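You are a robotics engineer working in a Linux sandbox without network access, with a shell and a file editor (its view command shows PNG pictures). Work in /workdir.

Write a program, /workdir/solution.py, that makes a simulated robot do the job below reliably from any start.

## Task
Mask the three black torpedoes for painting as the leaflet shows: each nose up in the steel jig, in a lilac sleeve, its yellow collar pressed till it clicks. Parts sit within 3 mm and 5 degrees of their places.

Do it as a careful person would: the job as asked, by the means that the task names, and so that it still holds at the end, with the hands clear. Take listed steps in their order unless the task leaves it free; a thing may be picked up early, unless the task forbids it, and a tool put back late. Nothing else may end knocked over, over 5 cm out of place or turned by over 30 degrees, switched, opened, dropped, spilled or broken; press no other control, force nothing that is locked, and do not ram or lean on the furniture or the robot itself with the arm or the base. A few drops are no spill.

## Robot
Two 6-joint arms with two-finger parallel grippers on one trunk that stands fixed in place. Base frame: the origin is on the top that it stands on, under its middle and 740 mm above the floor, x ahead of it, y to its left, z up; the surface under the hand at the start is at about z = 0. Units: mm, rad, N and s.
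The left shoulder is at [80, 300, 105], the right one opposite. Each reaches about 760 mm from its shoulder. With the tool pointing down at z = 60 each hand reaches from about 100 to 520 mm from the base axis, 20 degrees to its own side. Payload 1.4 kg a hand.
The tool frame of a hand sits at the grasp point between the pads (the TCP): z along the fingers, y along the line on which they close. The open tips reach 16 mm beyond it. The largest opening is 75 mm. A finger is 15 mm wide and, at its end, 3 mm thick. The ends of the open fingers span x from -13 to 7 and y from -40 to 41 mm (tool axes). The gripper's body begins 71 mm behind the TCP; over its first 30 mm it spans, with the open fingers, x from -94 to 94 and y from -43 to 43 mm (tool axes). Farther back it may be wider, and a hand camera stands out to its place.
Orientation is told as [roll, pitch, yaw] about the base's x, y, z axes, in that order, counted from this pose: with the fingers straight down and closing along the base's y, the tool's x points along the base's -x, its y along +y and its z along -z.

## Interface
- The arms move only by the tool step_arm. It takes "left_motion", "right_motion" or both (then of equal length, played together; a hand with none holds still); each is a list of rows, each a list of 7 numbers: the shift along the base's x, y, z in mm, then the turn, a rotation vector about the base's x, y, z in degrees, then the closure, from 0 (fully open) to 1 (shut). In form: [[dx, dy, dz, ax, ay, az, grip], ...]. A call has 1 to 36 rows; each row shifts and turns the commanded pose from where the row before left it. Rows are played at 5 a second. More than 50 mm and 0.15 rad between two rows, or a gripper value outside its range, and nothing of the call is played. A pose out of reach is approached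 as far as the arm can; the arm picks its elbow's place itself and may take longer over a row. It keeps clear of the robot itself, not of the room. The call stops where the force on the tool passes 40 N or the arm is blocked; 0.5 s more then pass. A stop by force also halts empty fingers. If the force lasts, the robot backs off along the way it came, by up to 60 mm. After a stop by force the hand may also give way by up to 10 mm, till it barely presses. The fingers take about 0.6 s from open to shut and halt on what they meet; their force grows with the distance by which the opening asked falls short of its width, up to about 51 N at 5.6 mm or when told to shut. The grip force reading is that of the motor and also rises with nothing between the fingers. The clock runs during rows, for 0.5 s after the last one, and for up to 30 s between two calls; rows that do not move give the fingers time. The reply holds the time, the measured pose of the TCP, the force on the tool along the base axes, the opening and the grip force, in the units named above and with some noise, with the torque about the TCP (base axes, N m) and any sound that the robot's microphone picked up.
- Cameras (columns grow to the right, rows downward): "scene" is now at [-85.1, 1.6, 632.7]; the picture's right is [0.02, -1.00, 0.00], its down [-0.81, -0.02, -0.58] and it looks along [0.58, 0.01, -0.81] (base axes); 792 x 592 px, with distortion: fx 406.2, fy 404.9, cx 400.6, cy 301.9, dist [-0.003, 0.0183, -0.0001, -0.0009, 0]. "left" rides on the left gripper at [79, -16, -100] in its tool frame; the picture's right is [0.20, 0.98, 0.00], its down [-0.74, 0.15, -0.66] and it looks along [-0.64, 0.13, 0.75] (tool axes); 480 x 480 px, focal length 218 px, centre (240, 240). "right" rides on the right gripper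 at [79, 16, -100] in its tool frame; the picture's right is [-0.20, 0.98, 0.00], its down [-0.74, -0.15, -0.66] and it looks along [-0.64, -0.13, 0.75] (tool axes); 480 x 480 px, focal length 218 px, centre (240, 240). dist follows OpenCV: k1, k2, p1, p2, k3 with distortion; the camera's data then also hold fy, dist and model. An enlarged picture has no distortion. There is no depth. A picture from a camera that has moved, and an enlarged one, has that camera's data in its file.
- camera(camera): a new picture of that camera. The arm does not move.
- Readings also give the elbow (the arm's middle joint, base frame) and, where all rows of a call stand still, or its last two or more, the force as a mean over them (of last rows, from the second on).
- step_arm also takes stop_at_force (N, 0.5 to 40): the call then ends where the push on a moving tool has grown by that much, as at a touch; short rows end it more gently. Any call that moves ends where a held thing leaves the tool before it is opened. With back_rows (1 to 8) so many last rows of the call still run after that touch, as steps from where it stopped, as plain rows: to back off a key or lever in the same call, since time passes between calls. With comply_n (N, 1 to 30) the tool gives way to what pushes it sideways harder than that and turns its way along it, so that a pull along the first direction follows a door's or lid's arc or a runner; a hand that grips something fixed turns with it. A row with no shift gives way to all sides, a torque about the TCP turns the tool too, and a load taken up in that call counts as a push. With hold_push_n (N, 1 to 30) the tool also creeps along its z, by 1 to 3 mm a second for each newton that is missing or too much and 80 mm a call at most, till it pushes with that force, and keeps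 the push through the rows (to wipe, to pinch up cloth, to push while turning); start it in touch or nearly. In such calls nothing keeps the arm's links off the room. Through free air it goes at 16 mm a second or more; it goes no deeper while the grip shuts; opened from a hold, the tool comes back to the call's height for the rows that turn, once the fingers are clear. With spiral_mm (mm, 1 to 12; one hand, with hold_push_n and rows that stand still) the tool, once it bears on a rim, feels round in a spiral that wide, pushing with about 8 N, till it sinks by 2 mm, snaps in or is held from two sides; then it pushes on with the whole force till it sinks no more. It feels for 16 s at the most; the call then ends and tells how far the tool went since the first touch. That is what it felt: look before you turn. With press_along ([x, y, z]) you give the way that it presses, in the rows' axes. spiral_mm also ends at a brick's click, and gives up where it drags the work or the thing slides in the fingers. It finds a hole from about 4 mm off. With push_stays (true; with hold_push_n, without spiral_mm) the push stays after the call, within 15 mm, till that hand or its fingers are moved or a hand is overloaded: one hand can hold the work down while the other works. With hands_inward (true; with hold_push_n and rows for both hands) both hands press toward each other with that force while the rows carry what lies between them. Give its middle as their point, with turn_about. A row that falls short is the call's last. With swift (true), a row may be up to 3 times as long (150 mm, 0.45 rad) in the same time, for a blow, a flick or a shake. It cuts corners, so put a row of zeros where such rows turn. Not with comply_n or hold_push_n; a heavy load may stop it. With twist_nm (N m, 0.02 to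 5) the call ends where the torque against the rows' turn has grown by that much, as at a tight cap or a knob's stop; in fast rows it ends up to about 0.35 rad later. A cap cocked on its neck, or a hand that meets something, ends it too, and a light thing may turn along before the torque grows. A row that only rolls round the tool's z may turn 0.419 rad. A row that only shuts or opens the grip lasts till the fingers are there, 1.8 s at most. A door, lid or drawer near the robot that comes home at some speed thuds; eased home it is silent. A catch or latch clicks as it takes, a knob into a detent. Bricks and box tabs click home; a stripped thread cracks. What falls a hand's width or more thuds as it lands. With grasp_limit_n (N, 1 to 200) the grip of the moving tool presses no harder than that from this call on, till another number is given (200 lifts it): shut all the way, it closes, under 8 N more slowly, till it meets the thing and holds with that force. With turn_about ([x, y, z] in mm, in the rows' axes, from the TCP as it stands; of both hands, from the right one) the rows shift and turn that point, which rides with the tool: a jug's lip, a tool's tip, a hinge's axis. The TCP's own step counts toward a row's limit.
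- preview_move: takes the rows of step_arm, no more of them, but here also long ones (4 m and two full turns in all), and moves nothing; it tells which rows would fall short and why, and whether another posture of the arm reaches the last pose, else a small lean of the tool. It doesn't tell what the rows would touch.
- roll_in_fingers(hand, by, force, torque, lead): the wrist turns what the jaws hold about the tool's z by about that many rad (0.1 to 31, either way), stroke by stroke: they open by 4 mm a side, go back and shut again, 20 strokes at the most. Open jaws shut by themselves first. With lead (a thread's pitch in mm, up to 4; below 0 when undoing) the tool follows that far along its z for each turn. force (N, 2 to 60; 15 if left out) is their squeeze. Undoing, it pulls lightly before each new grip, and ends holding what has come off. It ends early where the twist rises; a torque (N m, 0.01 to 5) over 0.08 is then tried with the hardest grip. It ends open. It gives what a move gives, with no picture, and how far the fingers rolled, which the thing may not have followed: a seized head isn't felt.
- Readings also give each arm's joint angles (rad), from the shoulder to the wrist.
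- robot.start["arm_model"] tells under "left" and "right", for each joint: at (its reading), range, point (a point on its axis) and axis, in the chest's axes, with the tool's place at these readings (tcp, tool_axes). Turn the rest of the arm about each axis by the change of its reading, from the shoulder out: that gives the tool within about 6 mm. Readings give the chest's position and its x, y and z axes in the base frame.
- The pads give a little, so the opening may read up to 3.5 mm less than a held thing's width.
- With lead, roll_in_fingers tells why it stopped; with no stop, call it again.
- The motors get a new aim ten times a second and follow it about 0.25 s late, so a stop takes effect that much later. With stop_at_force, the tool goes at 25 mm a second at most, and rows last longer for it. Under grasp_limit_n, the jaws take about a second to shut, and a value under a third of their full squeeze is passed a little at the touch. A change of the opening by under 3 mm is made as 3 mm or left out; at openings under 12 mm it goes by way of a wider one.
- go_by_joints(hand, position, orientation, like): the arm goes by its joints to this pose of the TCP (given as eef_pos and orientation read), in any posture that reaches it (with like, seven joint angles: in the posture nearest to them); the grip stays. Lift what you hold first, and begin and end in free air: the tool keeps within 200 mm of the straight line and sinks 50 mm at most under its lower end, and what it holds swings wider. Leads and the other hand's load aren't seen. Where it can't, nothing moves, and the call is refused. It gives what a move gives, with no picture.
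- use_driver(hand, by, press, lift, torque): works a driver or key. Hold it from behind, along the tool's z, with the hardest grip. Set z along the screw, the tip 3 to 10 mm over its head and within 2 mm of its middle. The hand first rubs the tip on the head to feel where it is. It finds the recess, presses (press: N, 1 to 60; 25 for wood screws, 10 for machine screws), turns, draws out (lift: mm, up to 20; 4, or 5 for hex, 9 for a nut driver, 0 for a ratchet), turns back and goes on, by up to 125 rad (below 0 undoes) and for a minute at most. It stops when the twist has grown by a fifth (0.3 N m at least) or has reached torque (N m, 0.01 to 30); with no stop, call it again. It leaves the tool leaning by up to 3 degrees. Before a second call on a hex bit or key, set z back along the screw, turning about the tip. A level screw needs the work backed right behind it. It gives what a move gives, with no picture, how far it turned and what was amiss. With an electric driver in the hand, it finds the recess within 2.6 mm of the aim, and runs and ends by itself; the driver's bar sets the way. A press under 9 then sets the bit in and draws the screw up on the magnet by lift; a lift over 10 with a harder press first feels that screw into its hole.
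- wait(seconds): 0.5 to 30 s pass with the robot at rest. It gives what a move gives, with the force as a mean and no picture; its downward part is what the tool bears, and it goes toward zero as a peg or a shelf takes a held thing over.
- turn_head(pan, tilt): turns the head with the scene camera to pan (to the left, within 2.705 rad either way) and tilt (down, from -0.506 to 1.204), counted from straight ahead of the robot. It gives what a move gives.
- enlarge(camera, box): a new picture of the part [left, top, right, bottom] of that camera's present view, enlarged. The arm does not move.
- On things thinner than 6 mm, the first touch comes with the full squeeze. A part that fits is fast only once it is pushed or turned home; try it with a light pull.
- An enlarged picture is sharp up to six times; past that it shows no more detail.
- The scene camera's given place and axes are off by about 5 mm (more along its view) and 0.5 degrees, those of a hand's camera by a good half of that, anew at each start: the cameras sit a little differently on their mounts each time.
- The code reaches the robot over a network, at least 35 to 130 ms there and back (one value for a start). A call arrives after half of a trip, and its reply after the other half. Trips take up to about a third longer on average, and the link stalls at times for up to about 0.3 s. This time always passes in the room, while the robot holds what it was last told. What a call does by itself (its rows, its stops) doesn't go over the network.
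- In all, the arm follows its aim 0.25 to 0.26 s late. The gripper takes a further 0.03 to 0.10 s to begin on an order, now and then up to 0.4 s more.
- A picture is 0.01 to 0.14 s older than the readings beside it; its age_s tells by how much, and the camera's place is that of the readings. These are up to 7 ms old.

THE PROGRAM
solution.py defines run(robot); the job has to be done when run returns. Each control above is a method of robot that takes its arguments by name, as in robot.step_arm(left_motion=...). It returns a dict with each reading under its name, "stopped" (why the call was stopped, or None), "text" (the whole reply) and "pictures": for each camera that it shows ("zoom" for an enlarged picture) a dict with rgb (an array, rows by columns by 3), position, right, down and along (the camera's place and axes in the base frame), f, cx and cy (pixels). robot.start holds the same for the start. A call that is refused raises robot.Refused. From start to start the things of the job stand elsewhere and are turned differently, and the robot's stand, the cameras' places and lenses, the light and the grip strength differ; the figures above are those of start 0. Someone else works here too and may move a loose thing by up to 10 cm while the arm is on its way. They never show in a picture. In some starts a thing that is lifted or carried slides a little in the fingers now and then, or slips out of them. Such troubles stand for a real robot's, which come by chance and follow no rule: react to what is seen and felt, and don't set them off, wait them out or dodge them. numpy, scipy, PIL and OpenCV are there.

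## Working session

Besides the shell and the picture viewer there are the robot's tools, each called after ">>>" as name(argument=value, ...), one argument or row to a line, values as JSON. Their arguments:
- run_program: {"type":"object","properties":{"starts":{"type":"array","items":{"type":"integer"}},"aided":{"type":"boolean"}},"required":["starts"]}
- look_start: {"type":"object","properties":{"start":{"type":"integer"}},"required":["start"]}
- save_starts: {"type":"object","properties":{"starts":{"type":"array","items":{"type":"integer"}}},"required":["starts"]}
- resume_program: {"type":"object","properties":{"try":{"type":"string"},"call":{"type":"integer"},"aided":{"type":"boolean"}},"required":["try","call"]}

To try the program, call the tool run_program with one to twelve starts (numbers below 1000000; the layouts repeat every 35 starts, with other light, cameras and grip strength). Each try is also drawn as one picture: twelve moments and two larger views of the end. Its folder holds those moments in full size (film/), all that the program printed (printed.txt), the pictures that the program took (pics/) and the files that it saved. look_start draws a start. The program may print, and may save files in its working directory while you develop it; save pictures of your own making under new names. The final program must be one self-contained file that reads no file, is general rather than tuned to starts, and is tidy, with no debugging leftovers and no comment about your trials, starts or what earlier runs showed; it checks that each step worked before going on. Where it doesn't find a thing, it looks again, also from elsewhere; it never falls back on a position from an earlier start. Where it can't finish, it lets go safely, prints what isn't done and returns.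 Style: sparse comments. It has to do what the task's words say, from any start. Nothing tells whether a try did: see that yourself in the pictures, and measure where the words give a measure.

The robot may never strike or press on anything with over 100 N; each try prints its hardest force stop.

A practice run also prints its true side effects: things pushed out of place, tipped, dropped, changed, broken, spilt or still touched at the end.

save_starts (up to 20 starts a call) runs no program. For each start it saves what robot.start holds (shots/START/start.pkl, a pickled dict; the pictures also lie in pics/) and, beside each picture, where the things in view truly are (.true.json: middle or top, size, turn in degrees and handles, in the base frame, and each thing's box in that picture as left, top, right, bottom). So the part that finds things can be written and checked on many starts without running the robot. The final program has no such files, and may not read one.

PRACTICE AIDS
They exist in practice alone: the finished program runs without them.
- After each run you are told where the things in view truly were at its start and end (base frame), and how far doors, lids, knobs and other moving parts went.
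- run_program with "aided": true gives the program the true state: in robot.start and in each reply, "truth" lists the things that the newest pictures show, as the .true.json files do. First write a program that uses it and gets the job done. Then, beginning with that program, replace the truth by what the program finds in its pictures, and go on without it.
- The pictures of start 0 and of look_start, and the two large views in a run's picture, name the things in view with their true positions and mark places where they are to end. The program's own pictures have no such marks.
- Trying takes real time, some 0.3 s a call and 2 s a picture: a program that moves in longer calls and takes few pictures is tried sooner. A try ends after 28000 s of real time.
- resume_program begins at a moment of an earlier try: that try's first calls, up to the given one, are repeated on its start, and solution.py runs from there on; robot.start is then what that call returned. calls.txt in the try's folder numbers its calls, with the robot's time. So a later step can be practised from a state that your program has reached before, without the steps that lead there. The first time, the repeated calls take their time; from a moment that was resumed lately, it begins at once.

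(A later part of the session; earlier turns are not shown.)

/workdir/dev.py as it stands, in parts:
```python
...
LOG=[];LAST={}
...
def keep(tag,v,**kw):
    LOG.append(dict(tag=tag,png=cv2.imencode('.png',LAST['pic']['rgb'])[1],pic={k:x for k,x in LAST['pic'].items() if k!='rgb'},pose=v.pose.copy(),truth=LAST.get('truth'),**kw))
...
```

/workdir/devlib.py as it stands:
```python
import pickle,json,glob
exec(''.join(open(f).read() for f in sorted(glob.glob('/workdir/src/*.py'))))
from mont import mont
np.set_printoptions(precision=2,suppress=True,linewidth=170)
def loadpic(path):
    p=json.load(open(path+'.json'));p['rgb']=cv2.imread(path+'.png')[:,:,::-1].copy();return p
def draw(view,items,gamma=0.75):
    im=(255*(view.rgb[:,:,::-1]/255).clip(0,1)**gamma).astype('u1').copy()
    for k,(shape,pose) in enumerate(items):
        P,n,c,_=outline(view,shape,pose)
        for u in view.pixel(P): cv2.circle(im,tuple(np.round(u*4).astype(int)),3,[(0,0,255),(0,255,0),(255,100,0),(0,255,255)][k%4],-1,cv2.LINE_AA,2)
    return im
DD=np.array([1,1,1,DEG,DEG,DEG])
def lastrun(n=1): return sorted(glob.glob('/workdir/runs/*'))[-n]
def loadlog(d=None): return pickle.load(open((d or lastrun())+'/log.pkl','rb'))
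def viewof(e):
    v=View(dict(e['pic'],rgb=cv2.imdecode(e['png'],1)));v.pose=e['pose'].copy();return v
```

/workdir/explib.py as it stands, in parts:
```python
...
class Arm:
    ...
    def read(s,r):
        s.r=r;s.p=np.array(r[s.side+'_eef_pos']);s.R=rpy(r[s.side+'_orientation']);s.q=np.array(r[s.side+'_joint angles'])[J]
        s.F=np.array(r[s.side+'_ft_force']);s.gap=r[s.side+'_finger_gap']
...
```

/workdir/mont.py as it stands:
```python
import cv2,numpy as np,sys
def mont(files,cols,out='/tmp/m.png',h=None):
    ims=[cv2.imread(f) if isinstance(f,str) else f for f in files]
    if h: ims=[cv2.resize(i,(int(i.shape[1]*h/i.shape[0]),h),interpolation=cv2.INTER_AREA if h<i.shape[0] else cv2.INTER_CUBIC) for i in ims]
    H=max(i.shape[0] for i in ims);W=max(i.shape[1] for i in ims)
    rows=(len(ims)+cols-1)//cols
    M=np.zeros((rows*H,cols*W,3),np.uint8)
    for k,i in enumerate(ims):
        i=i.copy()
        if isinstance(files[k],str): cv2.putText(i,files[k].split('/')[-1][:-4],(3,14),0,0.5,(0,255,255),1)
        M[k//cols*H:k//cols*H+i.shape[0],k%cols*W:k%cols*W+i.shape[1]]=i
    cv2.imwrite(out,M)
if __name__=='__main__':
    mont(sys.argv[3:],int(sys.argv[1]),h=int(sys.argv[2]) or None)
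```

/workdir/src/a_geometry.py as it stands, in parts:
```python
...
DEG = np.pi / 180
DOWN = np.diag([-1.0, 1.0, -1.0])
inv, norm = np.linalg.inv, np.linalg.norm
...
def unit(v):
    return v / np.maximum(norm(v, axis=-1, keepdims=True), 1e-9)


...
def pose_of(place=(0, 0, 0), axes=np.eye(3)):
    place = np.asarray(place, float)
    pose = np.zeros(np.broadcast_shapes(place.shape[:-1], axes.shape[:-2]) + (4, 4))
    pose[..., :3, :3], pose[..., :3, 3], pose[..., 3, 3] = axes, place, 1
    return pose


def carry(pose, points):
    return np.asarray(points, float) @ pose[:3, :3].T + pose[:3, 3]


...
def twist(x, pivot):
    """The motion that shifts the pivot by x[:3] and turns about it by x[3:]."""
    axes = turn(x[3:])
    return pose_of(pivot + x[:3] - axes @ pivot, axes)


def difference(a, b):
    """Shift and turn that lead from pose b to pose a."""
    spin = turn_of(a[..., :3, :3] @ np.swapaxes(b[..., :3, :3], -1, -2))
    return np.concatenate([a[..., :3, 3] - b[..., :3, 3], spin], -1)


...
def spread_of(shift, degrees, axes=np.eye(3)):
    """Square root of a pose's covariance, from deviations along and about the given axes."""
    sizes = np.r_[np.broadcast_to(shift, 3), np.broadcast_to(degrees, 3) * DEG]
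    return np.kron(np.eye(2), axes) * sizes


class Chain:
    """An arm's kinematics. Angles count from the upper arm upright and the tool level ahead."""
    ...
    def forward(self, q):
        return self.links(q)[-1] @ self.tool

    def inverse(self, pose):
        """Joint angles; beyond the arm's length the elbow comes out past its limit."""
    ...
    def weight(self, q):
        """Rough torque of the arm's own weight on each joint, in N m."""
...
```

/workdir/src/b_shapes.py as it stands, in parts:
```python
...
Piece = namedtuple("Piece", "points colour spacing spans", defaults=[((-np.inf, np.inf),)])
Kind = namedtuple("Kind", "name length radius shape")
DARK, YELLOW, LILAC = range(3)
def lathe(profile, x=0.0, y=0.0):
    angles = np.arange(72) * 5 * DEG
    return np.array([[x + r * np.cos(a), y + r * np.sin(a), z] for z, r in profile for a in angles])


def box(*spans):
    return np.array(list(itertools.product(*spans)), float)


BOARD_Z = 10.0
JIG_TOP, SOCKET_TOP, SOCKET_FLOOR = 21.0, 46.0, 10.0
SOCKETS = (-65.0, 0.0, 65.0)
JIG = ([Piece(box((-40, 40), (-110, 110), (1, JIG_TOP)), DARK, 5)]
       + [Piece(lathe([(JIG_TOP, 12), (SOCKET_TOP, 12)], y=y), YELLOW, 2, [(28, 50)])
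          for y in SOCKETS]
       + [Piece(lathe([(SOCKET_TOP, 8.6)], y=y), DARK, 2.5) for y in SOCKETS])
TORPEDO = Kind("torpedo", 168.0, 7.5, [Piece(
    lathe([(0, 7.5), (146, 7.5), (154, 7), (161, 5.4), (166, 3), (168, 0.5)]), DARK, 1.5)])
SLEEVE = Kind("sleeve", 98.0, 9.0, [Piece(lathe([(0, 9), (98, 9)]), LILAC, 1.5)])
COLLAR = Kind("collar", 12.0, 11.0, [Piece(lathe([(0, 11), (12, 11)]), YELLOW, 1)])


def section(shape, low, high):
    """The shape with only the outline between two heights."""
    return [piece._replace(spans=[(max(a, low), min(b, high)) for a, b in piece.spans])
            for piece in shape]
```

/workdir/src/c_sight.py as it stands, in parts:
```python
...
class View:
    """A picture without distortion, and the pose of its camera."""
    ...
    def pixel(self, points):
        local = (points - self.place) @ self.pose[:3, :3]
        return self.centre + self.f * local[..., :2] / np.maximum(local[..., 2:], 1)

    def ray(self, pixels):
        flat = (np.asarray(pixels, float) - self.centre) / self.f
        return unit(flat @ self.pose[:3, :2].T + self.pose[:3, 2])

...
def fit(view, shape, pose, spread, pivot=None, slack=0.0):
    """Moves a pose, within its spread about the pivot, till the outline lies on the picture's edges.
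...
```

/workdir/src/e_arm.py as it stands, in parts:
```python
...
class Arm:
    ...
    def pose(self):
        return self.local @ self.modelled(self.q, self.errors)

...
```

View /tmp/m.png

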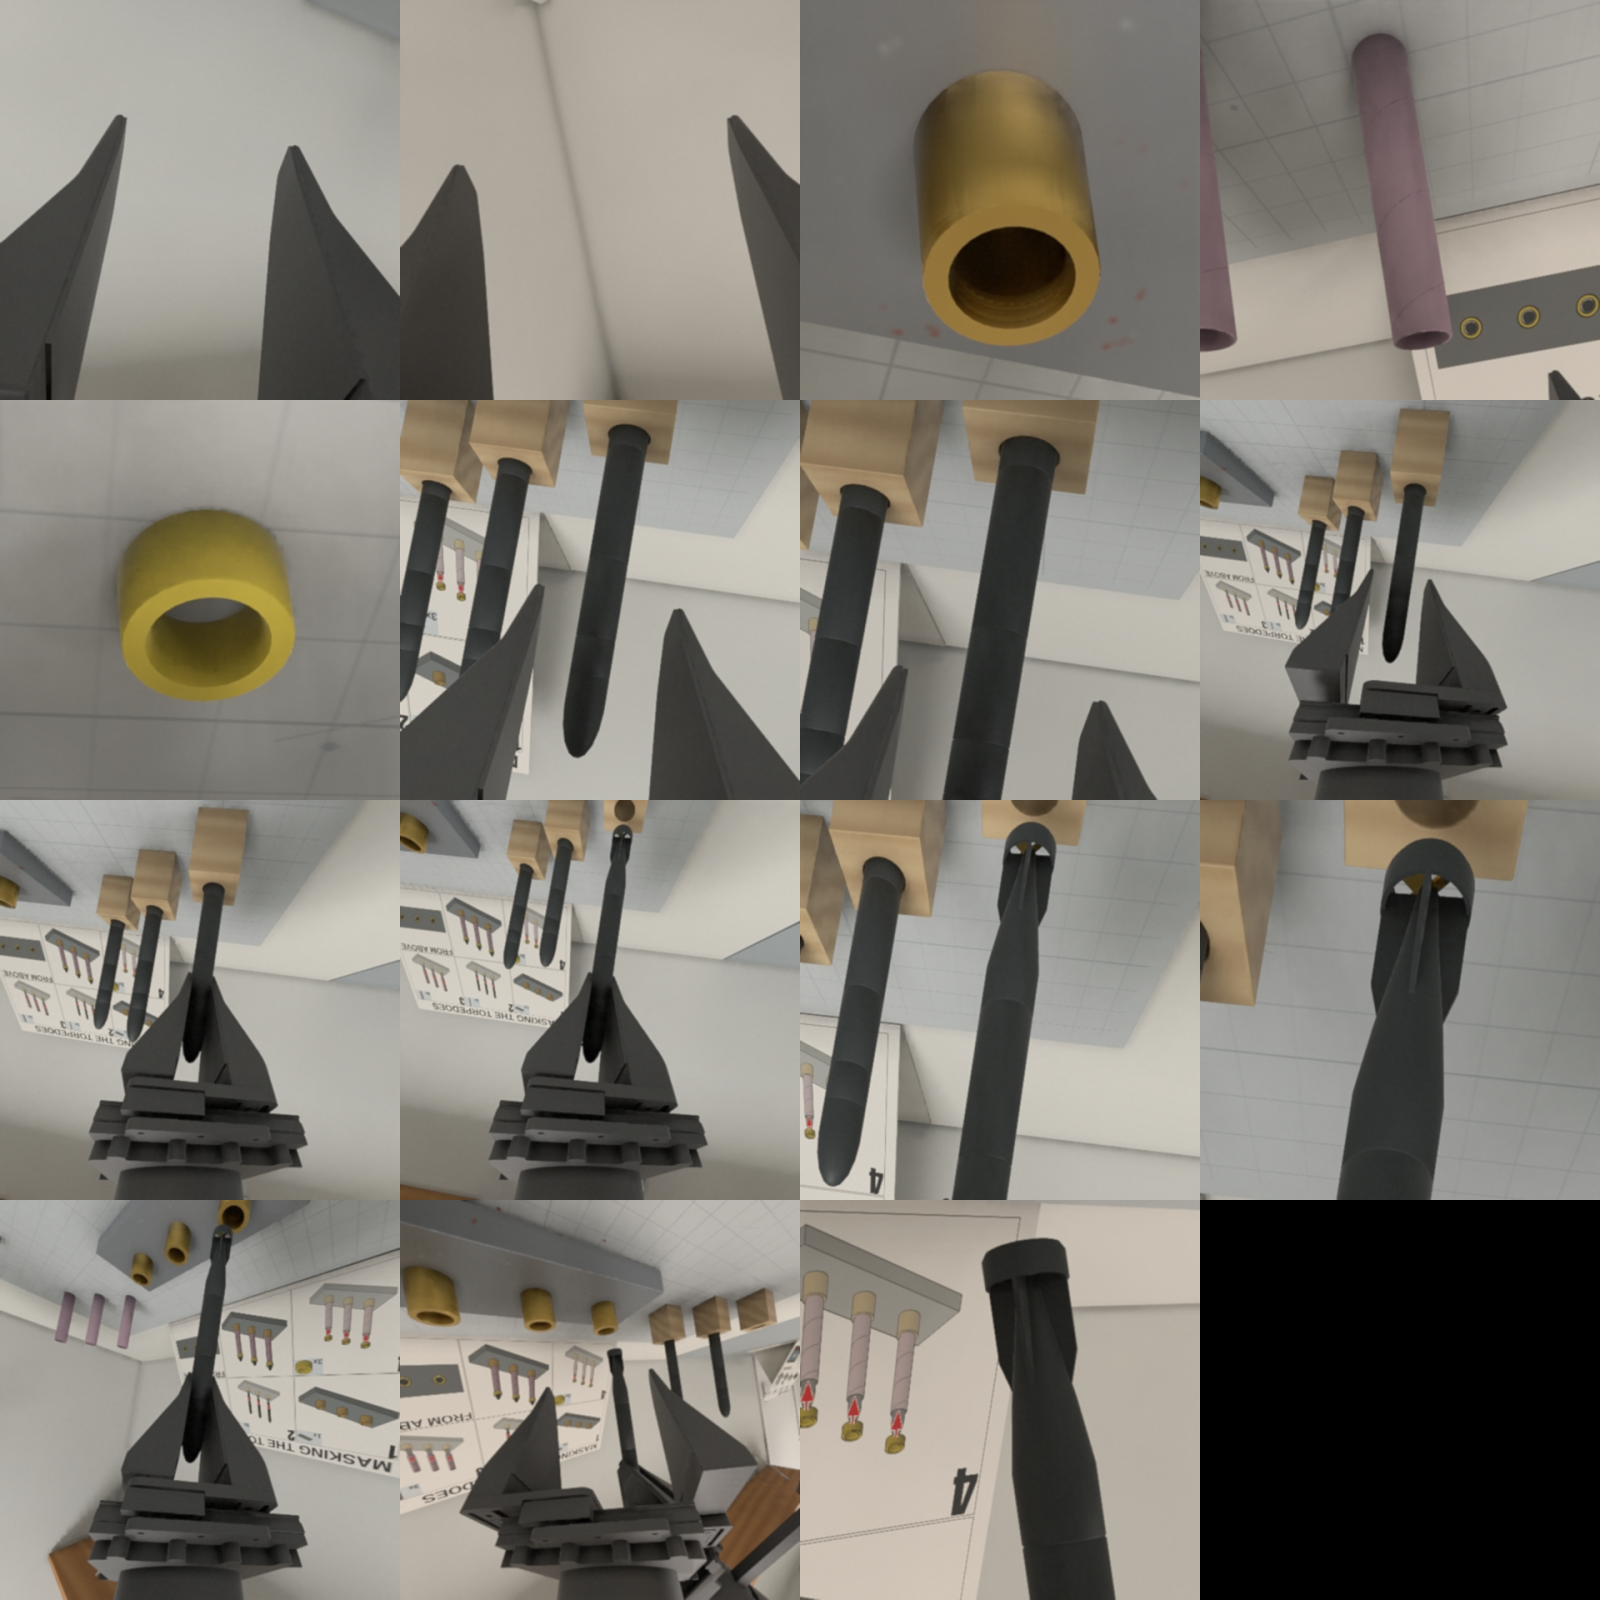

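```bash
cd /workdir
sed -i "s/L\[31\]\['part'\]/L[30]['part']/" /tmp/t2.py; cp /tmp/t2.py shapefit.py; python3 /tmp/t2.py | sed 's/np.float64//g' | tail -n +6
```

```text
g [7.52 7.29] mad 0.10277982316026422 [array([-0.15, -0.03, -0.12, -0.03,  0.01, -0.01])]
g [7.49 7.52] mad 0.09592448731875487 [array([ 0.08, -0.  , -0.03, -0.01, -0.26,  0.04])]
0.9751552795031055 [(130, (7.62)), (140, (7.62)), (144, (7.75)), (146, (7.62)), (148, (7.62)), (150, (7.5)), (152, (7.31)), (154, (7.06)), (156, (6.88)), (158, (6.38)), (160, (5.81)), (162, (5.25)), (164, (4.19)), (165, (3.56)), (166, (2.88)), (167, (1.38)), (168, (0.0)), (169, (0.0))]
0.9318181818181818 [(-1, (6.56)), (0, (7.19)), (1, (7.56)), (3, (7.56)), (5, (7.56)), (6, (7.38)), (7, (7.12)), (8, (7.12)), (15, (7.12)), (20, (6.81)), (25, (5.5)), (30, (6.31)), (35, (6.94)), (38, (7.44)), (40, (7.56)), (42, (7.56)), (44, (7.56)), (48, (7.56))]
```

```bash
cd /workdir && cat > /tmp/t3.py <<'EOF'
import sys,time; sys.path.insert(0,'/workdir')
from devlib import *
L=[e for e in loadlog('runs/005_start2') if e['tag']=='fingers']
D=[]
for e in L[:3]+L[4:7]:
    v=viewof(e);v.pose=inv(e['tool'])@v.pose
    g=cv2.resize(v.rgb.mean(2),None,fx=3,fy=3,interpolation=cv2.INTER_CUBIC)
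    cs=cv2.findContours((g<112).astype('u1'),cv2.RETR_EXTERNAL,cv2.CHAIN_APPROX_NONE)[0]
    u=(np.vstack(cs)[::15,0]+.5)/3-.5;u=u[((u>4)&(u<475)).all(1)]
    r=v.ray(u);ang=np.arctan2(r[:,2],-r[:,0]);u=u[ang>np.arctan2(100-28,79-6)]
    D.append((v,u,e['gap'],int(e['side']=='right')));print(v.pose[:3,3],e['gap'],len(u))
def pieces(g,gap):
    # corners on the inner face (x,z) and on the back (x,t,z)
    tip=[(7,0,16),(7,g[0],16),(g[1],0,g[2]),(g[1],g[0],g[2])]
    knee=[(g[3],0,g[5]),(g[3],g[4],g[5]),(g[6],0,g[5]),(g[6],2,g[5])]
    root=[(g[7],0,-32),(g[7],g[8],-32),(g[9],0,-32),(g[9],2,-32)]
    return [(np.array(a+b)+[0,gap/2,0])*[1,s,1] for s in(1,-1) for a,b in((tip,knee),(knee,root))]
def sd(v,u,ps,T):
    out=[]
    for p in ps:
        w=v.pixel(carry(T,p));h=w[cv2.convexHull(w.astype('f4'),returnPoints=False).ravel()]
        t=unit(np.roll(h,-1,0)-h);n=t[:,::-1]*[1,-1]
        out.append((u@n.T-np.sum(h*n,1)).max(1))
    return np.min(out,0)
g0=np.array([2,-3,16,6.5,5,2,-16,5,18,-50.])
def F(x): return np.r_[np.concatenate([sd(v,u,pieces(x[:10],gap),twist(x[10+6*h:16+6*h]*DD,np.zeros(3))) for v,u,gap,h in D]),(x[:10]-g0)/3,x[10:]/np.tile([3,3,3,.2,.2,.2],2)]
s=least_squares(F,np.r_[g0,np.zeros(12)]);s=least_squares(F,s.x,loss='cauchy',f_scale=.5)
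print(s.x[:10],s.x[10:16],s.x[16:],np.percentile(abs(s.fun),[50,90,99]))
g=s.x[:10]
def fingers(gap): return [Piece(p,DARK,0.7,[(g[5]+.1,20)] if i%2==0 else [(-22,g[5]-.1)]) for i,p in enumerate(pieces(g,gap))]
for side in('left','right'):
    O=[]
    for i in range(35):
        st=pickle.load(open(f'shots/{i}/start.pkl','rb'));v=View(st['pictures'][side])
        v.pose=inv(pose_of(st[side+'_eef_pos'],Rotation.from_euler('xyz',st[side+'_orientation']).as_matrix()@DOWN))@v.pose
        f=fit(v,fingers(75),np.eye(4),spread_of(4,.3));f=fit(v,fingers(75),f.pose,spread_of(4,.2));O.append(np.r_[f.match,difference(f.pose,np.eye(4))/DD,v.place,v.f])
    O=np.array(O);print(side,O.mean(0),O.std(0),O[:,0].min(),O[2],sep='\n')
EOF
python3 /tmp/t3.py
```

```text
[  78.29  -15.72 -100.82] 75.1 111
[  78.29  -15.72 -100.82] 45.1 133
[  78.29  -15.72 -100.82] 20.0 132
[  78.4    15.52 -100.59] 75.1 106
[  78.4    15.52 -100.59] 45.1 110
[  78.4    15.52 -100.59] 20.0 113
[-33.24  14.15 -25.35 -33.72   0.    13.98 -27.38 -29.78  11.06 -86.24] [35.55  0.03  1.2   0.06 -1.63 -0.27] [32.13 -1.57  2.13 -0.01 -1.95  0.05] [ 0.62  8.2  16.47]
left
[   0.15   -2.01    3.42   -2.07   -0.18   -0.27    0.22   78.77  -16.42 -100.27  218.  ]
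[0.05 2.63 6.25 2.67 0.71 0.06 0.9  0.54 0.62 0.18 0.  ]
0.09041095890410959
[   0.18   -3.19   -4.42   -1.26   -1.     -0.27    1.28   78.29  -15.72 -100.82  218.  ]
right
[   0.18   -1.94   -5.33   -2.61    0.02   -0.25   -0.01   78.79   16.38 -100.42  218.  ]
[0.08 4.76 5.63 5.72 0.65 0.07 0.78 0.54 0.48 0.27 0.  ]
0.09315068493150686
[   0.13    2.49  -12.12    1.26   -0.41   -0.25    0.5    78.4    15.52 -100.59  218.  ]
```

```bash
cd /workdir && sed '/^g0=/,$d' /tmp/t3.py > /tmp/t4.py && cat >> /tmp/t4.py <<'EOF'
ims=[]
for h in (0,1):
    A=[];b=[]
    for v,u,gap,hh in D:
        if hh!=h: continue
        r=v.ray(u);ang=np.arctan2(r[:,2],-r[:,0]);y=(v.place+r*135)[:,1]
        for s in(1,-1):
            k=np.argmax(ang*(y*s>0));Pm=np.eye(3)-np.outer(r[k],r[k]);print(h,gap,s,ang[k]/DEG,v.place+r[k]*135)
            A.append(Pm*[1,s,1]);b.append(Pm@(v.place-[0,s*gap/2,0]))
    print(np.linalg.lstsq(np.vstack(A),np.concatenate(b),rcond=None)[:2])
for v,u,gap,h in D[1:5:3]:
    im=draw(v,[([Piece(p,DARK,.7) for p in pieces([2,-3,16,6.5,5,2,-16,5,18,-50.],gap)],np.eye(4))])
    for x in u: cv2.circle(im,tuple(x.astype(int)),1,(0,255,0))
    ims.append(im)
mont(ims,2)
EOF
python3 /tmp/t4.py | tail -n +7
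```

```text
0 75.1 1 73.44413575137234 [41.04 17.9  24.51]
0 75.1 -1 57.68247906556491 [  7.27 -39.73  11.45]
0 45.1 1 73.4922200528747 [41.18 18.43 24.41]
0 45.1 -1 57.729445814494724 [  6.35 -23.93  13.12]
0 20.0 1 73.13937109939022 [40.38 18.09 24.26]
0 20.0 -1 57.73977617152436 [  6.27 -11.71  13.29]
(array([ 52.8 , -12.94, -44.34]), array([1466.17]))
1 75.1 1 56.636754088936335 [ 5.1  36.94 10.73]
1 75.1 -1 72.88629568183997 [ 39.53 -12.29  25.66]
1 45.1 1 56.625479213097165 [ 4.23 22.38 12.  ]
1 45.1 -1 72.73312909988843 [ 39.11 -10.89  25.83]
1 20.0 1 56.5501900079823 [ 4.04 10.67 11.97]
1 20.0 -1 72.87811395040063 [ 39.48 -11.87  25.74]
(array([ 54.97, -15.92, -50.57]), array([1640.17]))
```

View /tmp/m.png

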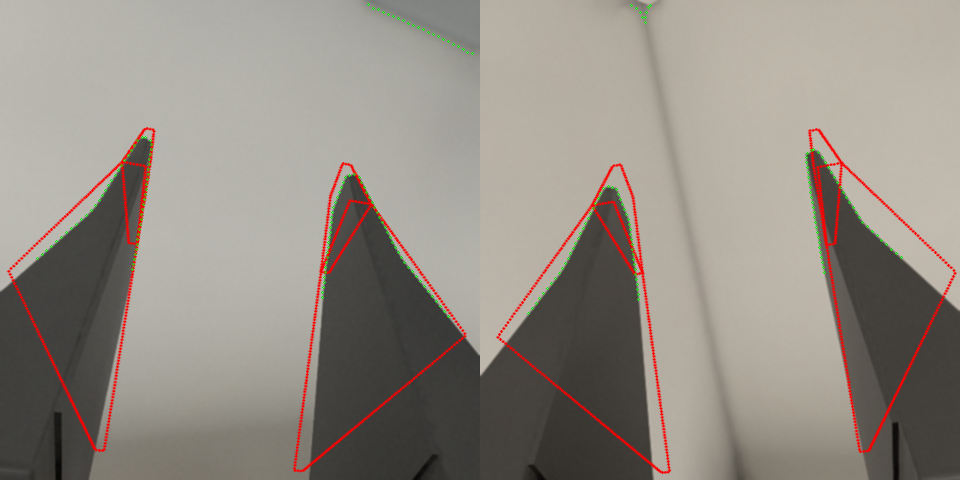

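```bash
cd /workdir && sed -i 's/u=u\[ang>np.arctan2(100-28,79-6)\]/u=u[(ang>40*DEG)\&(ang<60*DEG)]/; s/^g0=.*/g0=np.array([2,-3,16,6,5,-8,-27,4,16,-55.])/; s/,-32)/,-40)/g; s/(-22,g/(-30,g/' /tmp/t3.py && python3 /tmp/t3.py | tail -n +7
```

```text
[  2.74  -4.56  15.88   6.79   7.73 -11.16 -27.02   6.58  20.01 -55.  ] [ 0.61  0.2  -4.9  -0.    0.01 -0.17] [-2.75 -1.61 -4.23  0.11 -0.01 -0.08] [ 0.18  1.41 11.97]
left
[   0.83   -0.08   -0.55   -2.01    0.13   -0.48    0.02   78.77  -16.42 -100.27  218.  ]
[0.03 1.85 1.84 2.61 0.19 0.14 0.15 0.54 0.62 0.18 0.  ]
0.7435897435897436
[   0.82    0.72    0.26   -5.37    0.04   -0.43    0.06   78.29  -15.72 -100.82  218.  ]
right
[   0.81   -0.1     0.2    -2.2    -0.08   -0.44    0.03   78.79   16.38 -100.42  218.  ]
[0.03 2.79 2.04 2.4  0.15 0.2  0.12 0.54 0.48 0.27 0.  ]
0.7720797720797721
[   0.77   -2.67   -1.6    -4.55    0.16   -0.46   -0.09   78.4    15.52 -100.59  218.  ]
```

```bash
cd /workdir && python3 - <<'EOF'
s=open('src/b_shapes.py').read()
a=s.index('BOARD_Z =');b=s.index('def section')
s=s[:a]+'''BOARD_Z = 10.0
JIG_TOP, SOCKET_TOP, SOCKET_FLOOR = 20.0, 44.6, 10.0
SOCKETS = (-65.0, 0.0, 65.0)
JIG = ([Piece(box((-40, 40), (-110, 110), (0, JIG_TOP)), DARK, 5)]
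       + [Piece(lathe([(JIG_TOP, 12.25), (SOCKET_TOP, 12.25)], y=y), YELLOW, 2, [(28, 50)])
          for y in SOCKETS]
       + [Piece(lathe([(SOCKET_TOP, 8.7)], y=y), DARK, 2.5) for y in SOCKETS])
TORPEDO = Kind("torpedo", 168.0, 7.5, [Piece(
    lathe([(0, 7.5), (146, 7.5), (150, 7.35), (154, 6.95), (158, 6.25), (162, 5.1), (165, 3.5),
           (167, 1.6), (167.8, 0.2)]), DARK, 1.5, [(-1, 6), (42, 170)])])
SLEEVE = Kind("sleeve", 98.0, 9.5, [Piece(lathe([(0, 9.5), (98, 9.5)]), LILAC, 1.5)])
COLLAR = Kind("collar", 12.0, 11.7, [Piece(lathe([(0, 11.7), (12, 11.7)]), YELLOW, 1)])


def fingers(gap):
    """The two fingertips in the tool's frame."""
    tip = [(7, 0, 14), (7, 2.7, 14), (-4.6, 0, 14), (-4.6, 2.7, 14)]
    knee = [(6.8, 0, -13.2), (6.8, 7.7, -13.2), (-27, 0, -13.2), (-27, 2, -13.2)]
    root = [(6.6, 0, -42), (6.6, 20, -42), (-55, 0, -42), (-55, 2, -42)]
    return [Piece((np.array(corners) + gap / 2 * Y) * [1, side, 1], DARK, 0.7, [span])
            for side in (1, -1)
            for corners, span in ((tip + knee, (-13, 15)), (knee + root, (-32, -13.4)))]


'''+s[b:]
open('src/b_shapes.py','w').write(s)
EOF
cat > /tmp/t5.py <<'EOF'
import sys,time; sys.path.insert(0,'/workdir')
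from devlib import *
L=loadlog('runs/005_start2');LOG=pickle.load(open('runs/004_start2/log.pkl','rb'));st=LOG[0][1]
J0=pose_of([387,-110,10])
ch=Chain(st['arm_model']['right'],np.array(st['chest position']))
for e in L[6:10]:
    v=viewof(e);B=v.pose=inv(e['tool'])@v.pose
    f=fit(v,fingers(e['gap']),np.eye(4),spread_of(4,0));print(f.match,f.pose[:3,3]);M=inv(f.pose)@B
D=[]
for p in [e[3] for e in LOG if e[0]=='pic' and e[1]=='right' and e[2]]+[dict(e['pic'],rgb=cv2.imdecode(e['png'],1)) for e in L[10:16]]:
    v=View(p);q=ch.inverse(v.pose@inv(B))
    f=fit(v,JIG,J0,spread_of(7,3.5),v.place);f=fit(v,JIG,f.pose,spread_of(7,3.5),v.place)
    T=J0@inv(f.pose)@v.pose@inv(M);D.append((q,T));print('%.2f'%f.match,q,difference(T,ch.forward(q))/DD,(ch.inverse(T)-q)/DEG)
Q,T=map(np.array,zip(*D));W=ch.weight(Q)
for name,sel in(('old',slice(0,13)),('new',slice(13,19)),('all',slice(0,19))):
  for ex in(0.001,1):
    sig=np.r_[[2]*6,.01,.3,.3,2,2,.01,[6*ex]*3,[1*ex]*3]
    def F(v,sel=sel): return np.r_[(difference(twist(v[12:18]*DD,ch.base)@ch.forward(Q+(v[:6]+v[6:12]*W)*DEG),T)/DD*[1,1,1,3,3,3])[sel].ravel(),v/sig]
    s=least_squares(F,np.zeros(18));print(name,s.x,(F(s.x)[:-18].reshape(-1,6)/[1,1,1,3,3,3]).std(0))
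EOF
python3 /tmp/t5.py
```

```text
0.697986577181208 [-2.76 -1.6  -2.58]
0.7421203438395415 [-2.69 -1.57 -2.49]
0.7331189710610932 [-2.17 -1.44 -3.15]
0.7013422818791947 [-2.76 -1.6  -2.58]
0.86 [ 0.34 -0.22  0.5   0.54  0.06 -0.06] [ -0.38  -7.82 -16.09   0.93   6.14  -1.74] [-2.68  3.9  -2.01  3.56  2.74  1.11]
0.92 [ 0.53 -0.13  0.44  0.5   0.   -0.01] [  1.19  -8.85 -13.97   0.06   5.39  -1.52] [-2.61  3.09 -1.88  3.46  2.71  0.94]
0.94 [ 0.65  0.    0.32  0.48  0.02 -0.02] [  2.56 -11.79 -14.2   -0.72   5.47  -1.81] [-2.73  2.79 -2.01  4.03  2.57  1.07]
0.93 [ 0.78  0.07  0.22  0.57 -0.4   0.44] [  5.05 -11.45 -13.16  -0.61   4.06  -1.04] [-2.8   2.02 -1.17  2.56  2.92  0.07]
0.92 [ 0.67 -0.02  0.31  0.6  -0.44  0.5 ] [  3.45  -9.14 -13.65  -0.25   3.88  -1.29] [-2.45  2.33 -1.09  2.17  2.41  0.4 ]
0.91 [ 0.72  0.08  0.17  0.85 -0.65  0.9 ] [  5.72 -11.48  -9.98  -0.5    3.03  -1.33] [-2.72  1.82 -0.89  1.28  2.   -0.72]
0.98 [ 0.53  0.15  0.01  0.95 -0.02  0.02] [ 0.66 -8.65 -8.19 -0.62  4.57 -2.97] [-1.9   3.08 -2.76  3.98  1.14  1.67]
0.89 [ 0.53  0.6  -0.55  1.47 -0.    0.01] [ 0.97 -8.33 -2.67 -1.48  4.01 -2.95] [-1.6   4.19 -5.52  5.54  0.67  1.36]
0.80 [ 0.59  0.6  -0.51  1.48 -0.   -0.61] [  0.43 -11.06  -3.72  -1.94   4.03  -3.78] [-1.88  4.09 -5.07  5.41  0.61  1.88]
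0.88 [ 0.39 -0.18  0.57  0.31  0.38 -0.31] [ -0.85  -7.27 -17.74  -0.55   7.42  -1.23] [-2.01  4.29 -2.98  5.34  2.1   1.16]
0.75 [ 0.56 -0.26  0.53  0.78 -0.01  0.02] [ 2.4  -9.52 -9.74 -0.12  4.97 -1.71] [-3.58  3.4  -1.57  2.53  3.   -0.56]
0.93 [ 0.53 -0.26  0.06  1.06 -0.01  0.01] [  0.28  -8.28 -11.69   0.17   4.77  -1.66] [-3.    1.98 -0.55  2.66  2.75  0.5 ]
0.93 [ 0.52 -0.13  0.41  0.51 -0.    0.  ] [  0.28  -9.7  -15.02  -0.25   5.87  -1.78] [-2.55  3.24 -2.12  4.13  2.44  1.16]
0.91 [ 0.52 -0.2  -0.02  1.13  0.   -0.  ] [ -0.43  -9.34 -12.9   -0.09   5.36  -2.  ] [-3.01  2.27 -0.68  3.15  2.6   0.62]
1.00 [ 0.57 -0.16  0.35  0.49 -0.04 -0.02] [  1.83  -7.71 -16.38   0.02   5.44  -1.24] [-2.48  2.86 -1.54  3.35  2.81  1.3 ]
0.99 [ 0.78  0.12 -0.06  0.98 -0.32  0.49] [  3.8  -13.43 -10.67  -1.07   4.13  -2.12] [-2.8   2.02 -1.31  3.16  2.11  0.4 ]
0.86 [ 0.35 -0.53  0.65  0.49  0.   -0.06] [  2.45  -4.45 -16.97   1.28   5.52  -0.93] [-2.91  3.67 -1.06  2.17  3.38  1.19]
0.77 [ 0.62 -0.25  0.44  0.86 -0.07  0.04] [  1.46 -11.95  -9.68  -0.75   4.98  -2.35] [-3.58  2.94 -1.4   3.01  2.47 -0.11]
0.98 [ 0.56  0.04  0.21  0.71 -0.03 -0.03] [  0.44  -8.82 -11.47  -0.53   5.17  -1.98] [-2.14  3.15 -2.51  4.07  1.96  1.06]
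old [-2.2   4.18 -3.66  3.01  1.74  1.18 -0.   -0.19  0.26  0.51 -0.99 -0.    0.   -0.   -0.    0.    0.   -0.  ] [1.49 1.41 1.48 0.83 0.63 0.45]
old [ 0.2   0.28 -0.76  3.59  0.69  3.21  0.    0.03  0.12  0.64  0.19  0.   17.7  -6.05 -2.79  0.1  -0.02  0.05] [1.01 0.83 1.09 0.28 0.35 0.39]
new [-2.58  4.04 -0.68  3.2   2.4   0.91 -0.   -0.25 -0.12  0.01 -3.13  0.    0.   -0.   -0.    0.    0.   -0.  ] [1.72 2.54 0.67 0.44 0.28 0.14]
new [ 0.06 -0.18  0.57  4.02  0.79  2.97  0.    0.01 -0.14  0.56 -1.37  0.   16.95 -4.51 -4.18 -0.02  0.42  0.01] [0.52 0.68 0.22 0.1  0.07 0.1 ]
all [-2.3   4.14 -2.71  2.89  1.91  1.1   0.   -0.21  0.14  0.5  -1.38  0.    0.   -0.   -0.    0.    0.   -0.  ] [1.57 2.02 1.33 0.78 0.56 0.39]
all [ 0.24 -0.17 -0.12  3.78  0.78  3.31  0.    0.04  0.01  0.71  0.07 -0.   18.94 -6.14 -3.81 -0.08  0.05  0.06] [0.81 0.88 1.   0.23 0.3  0.32]
```

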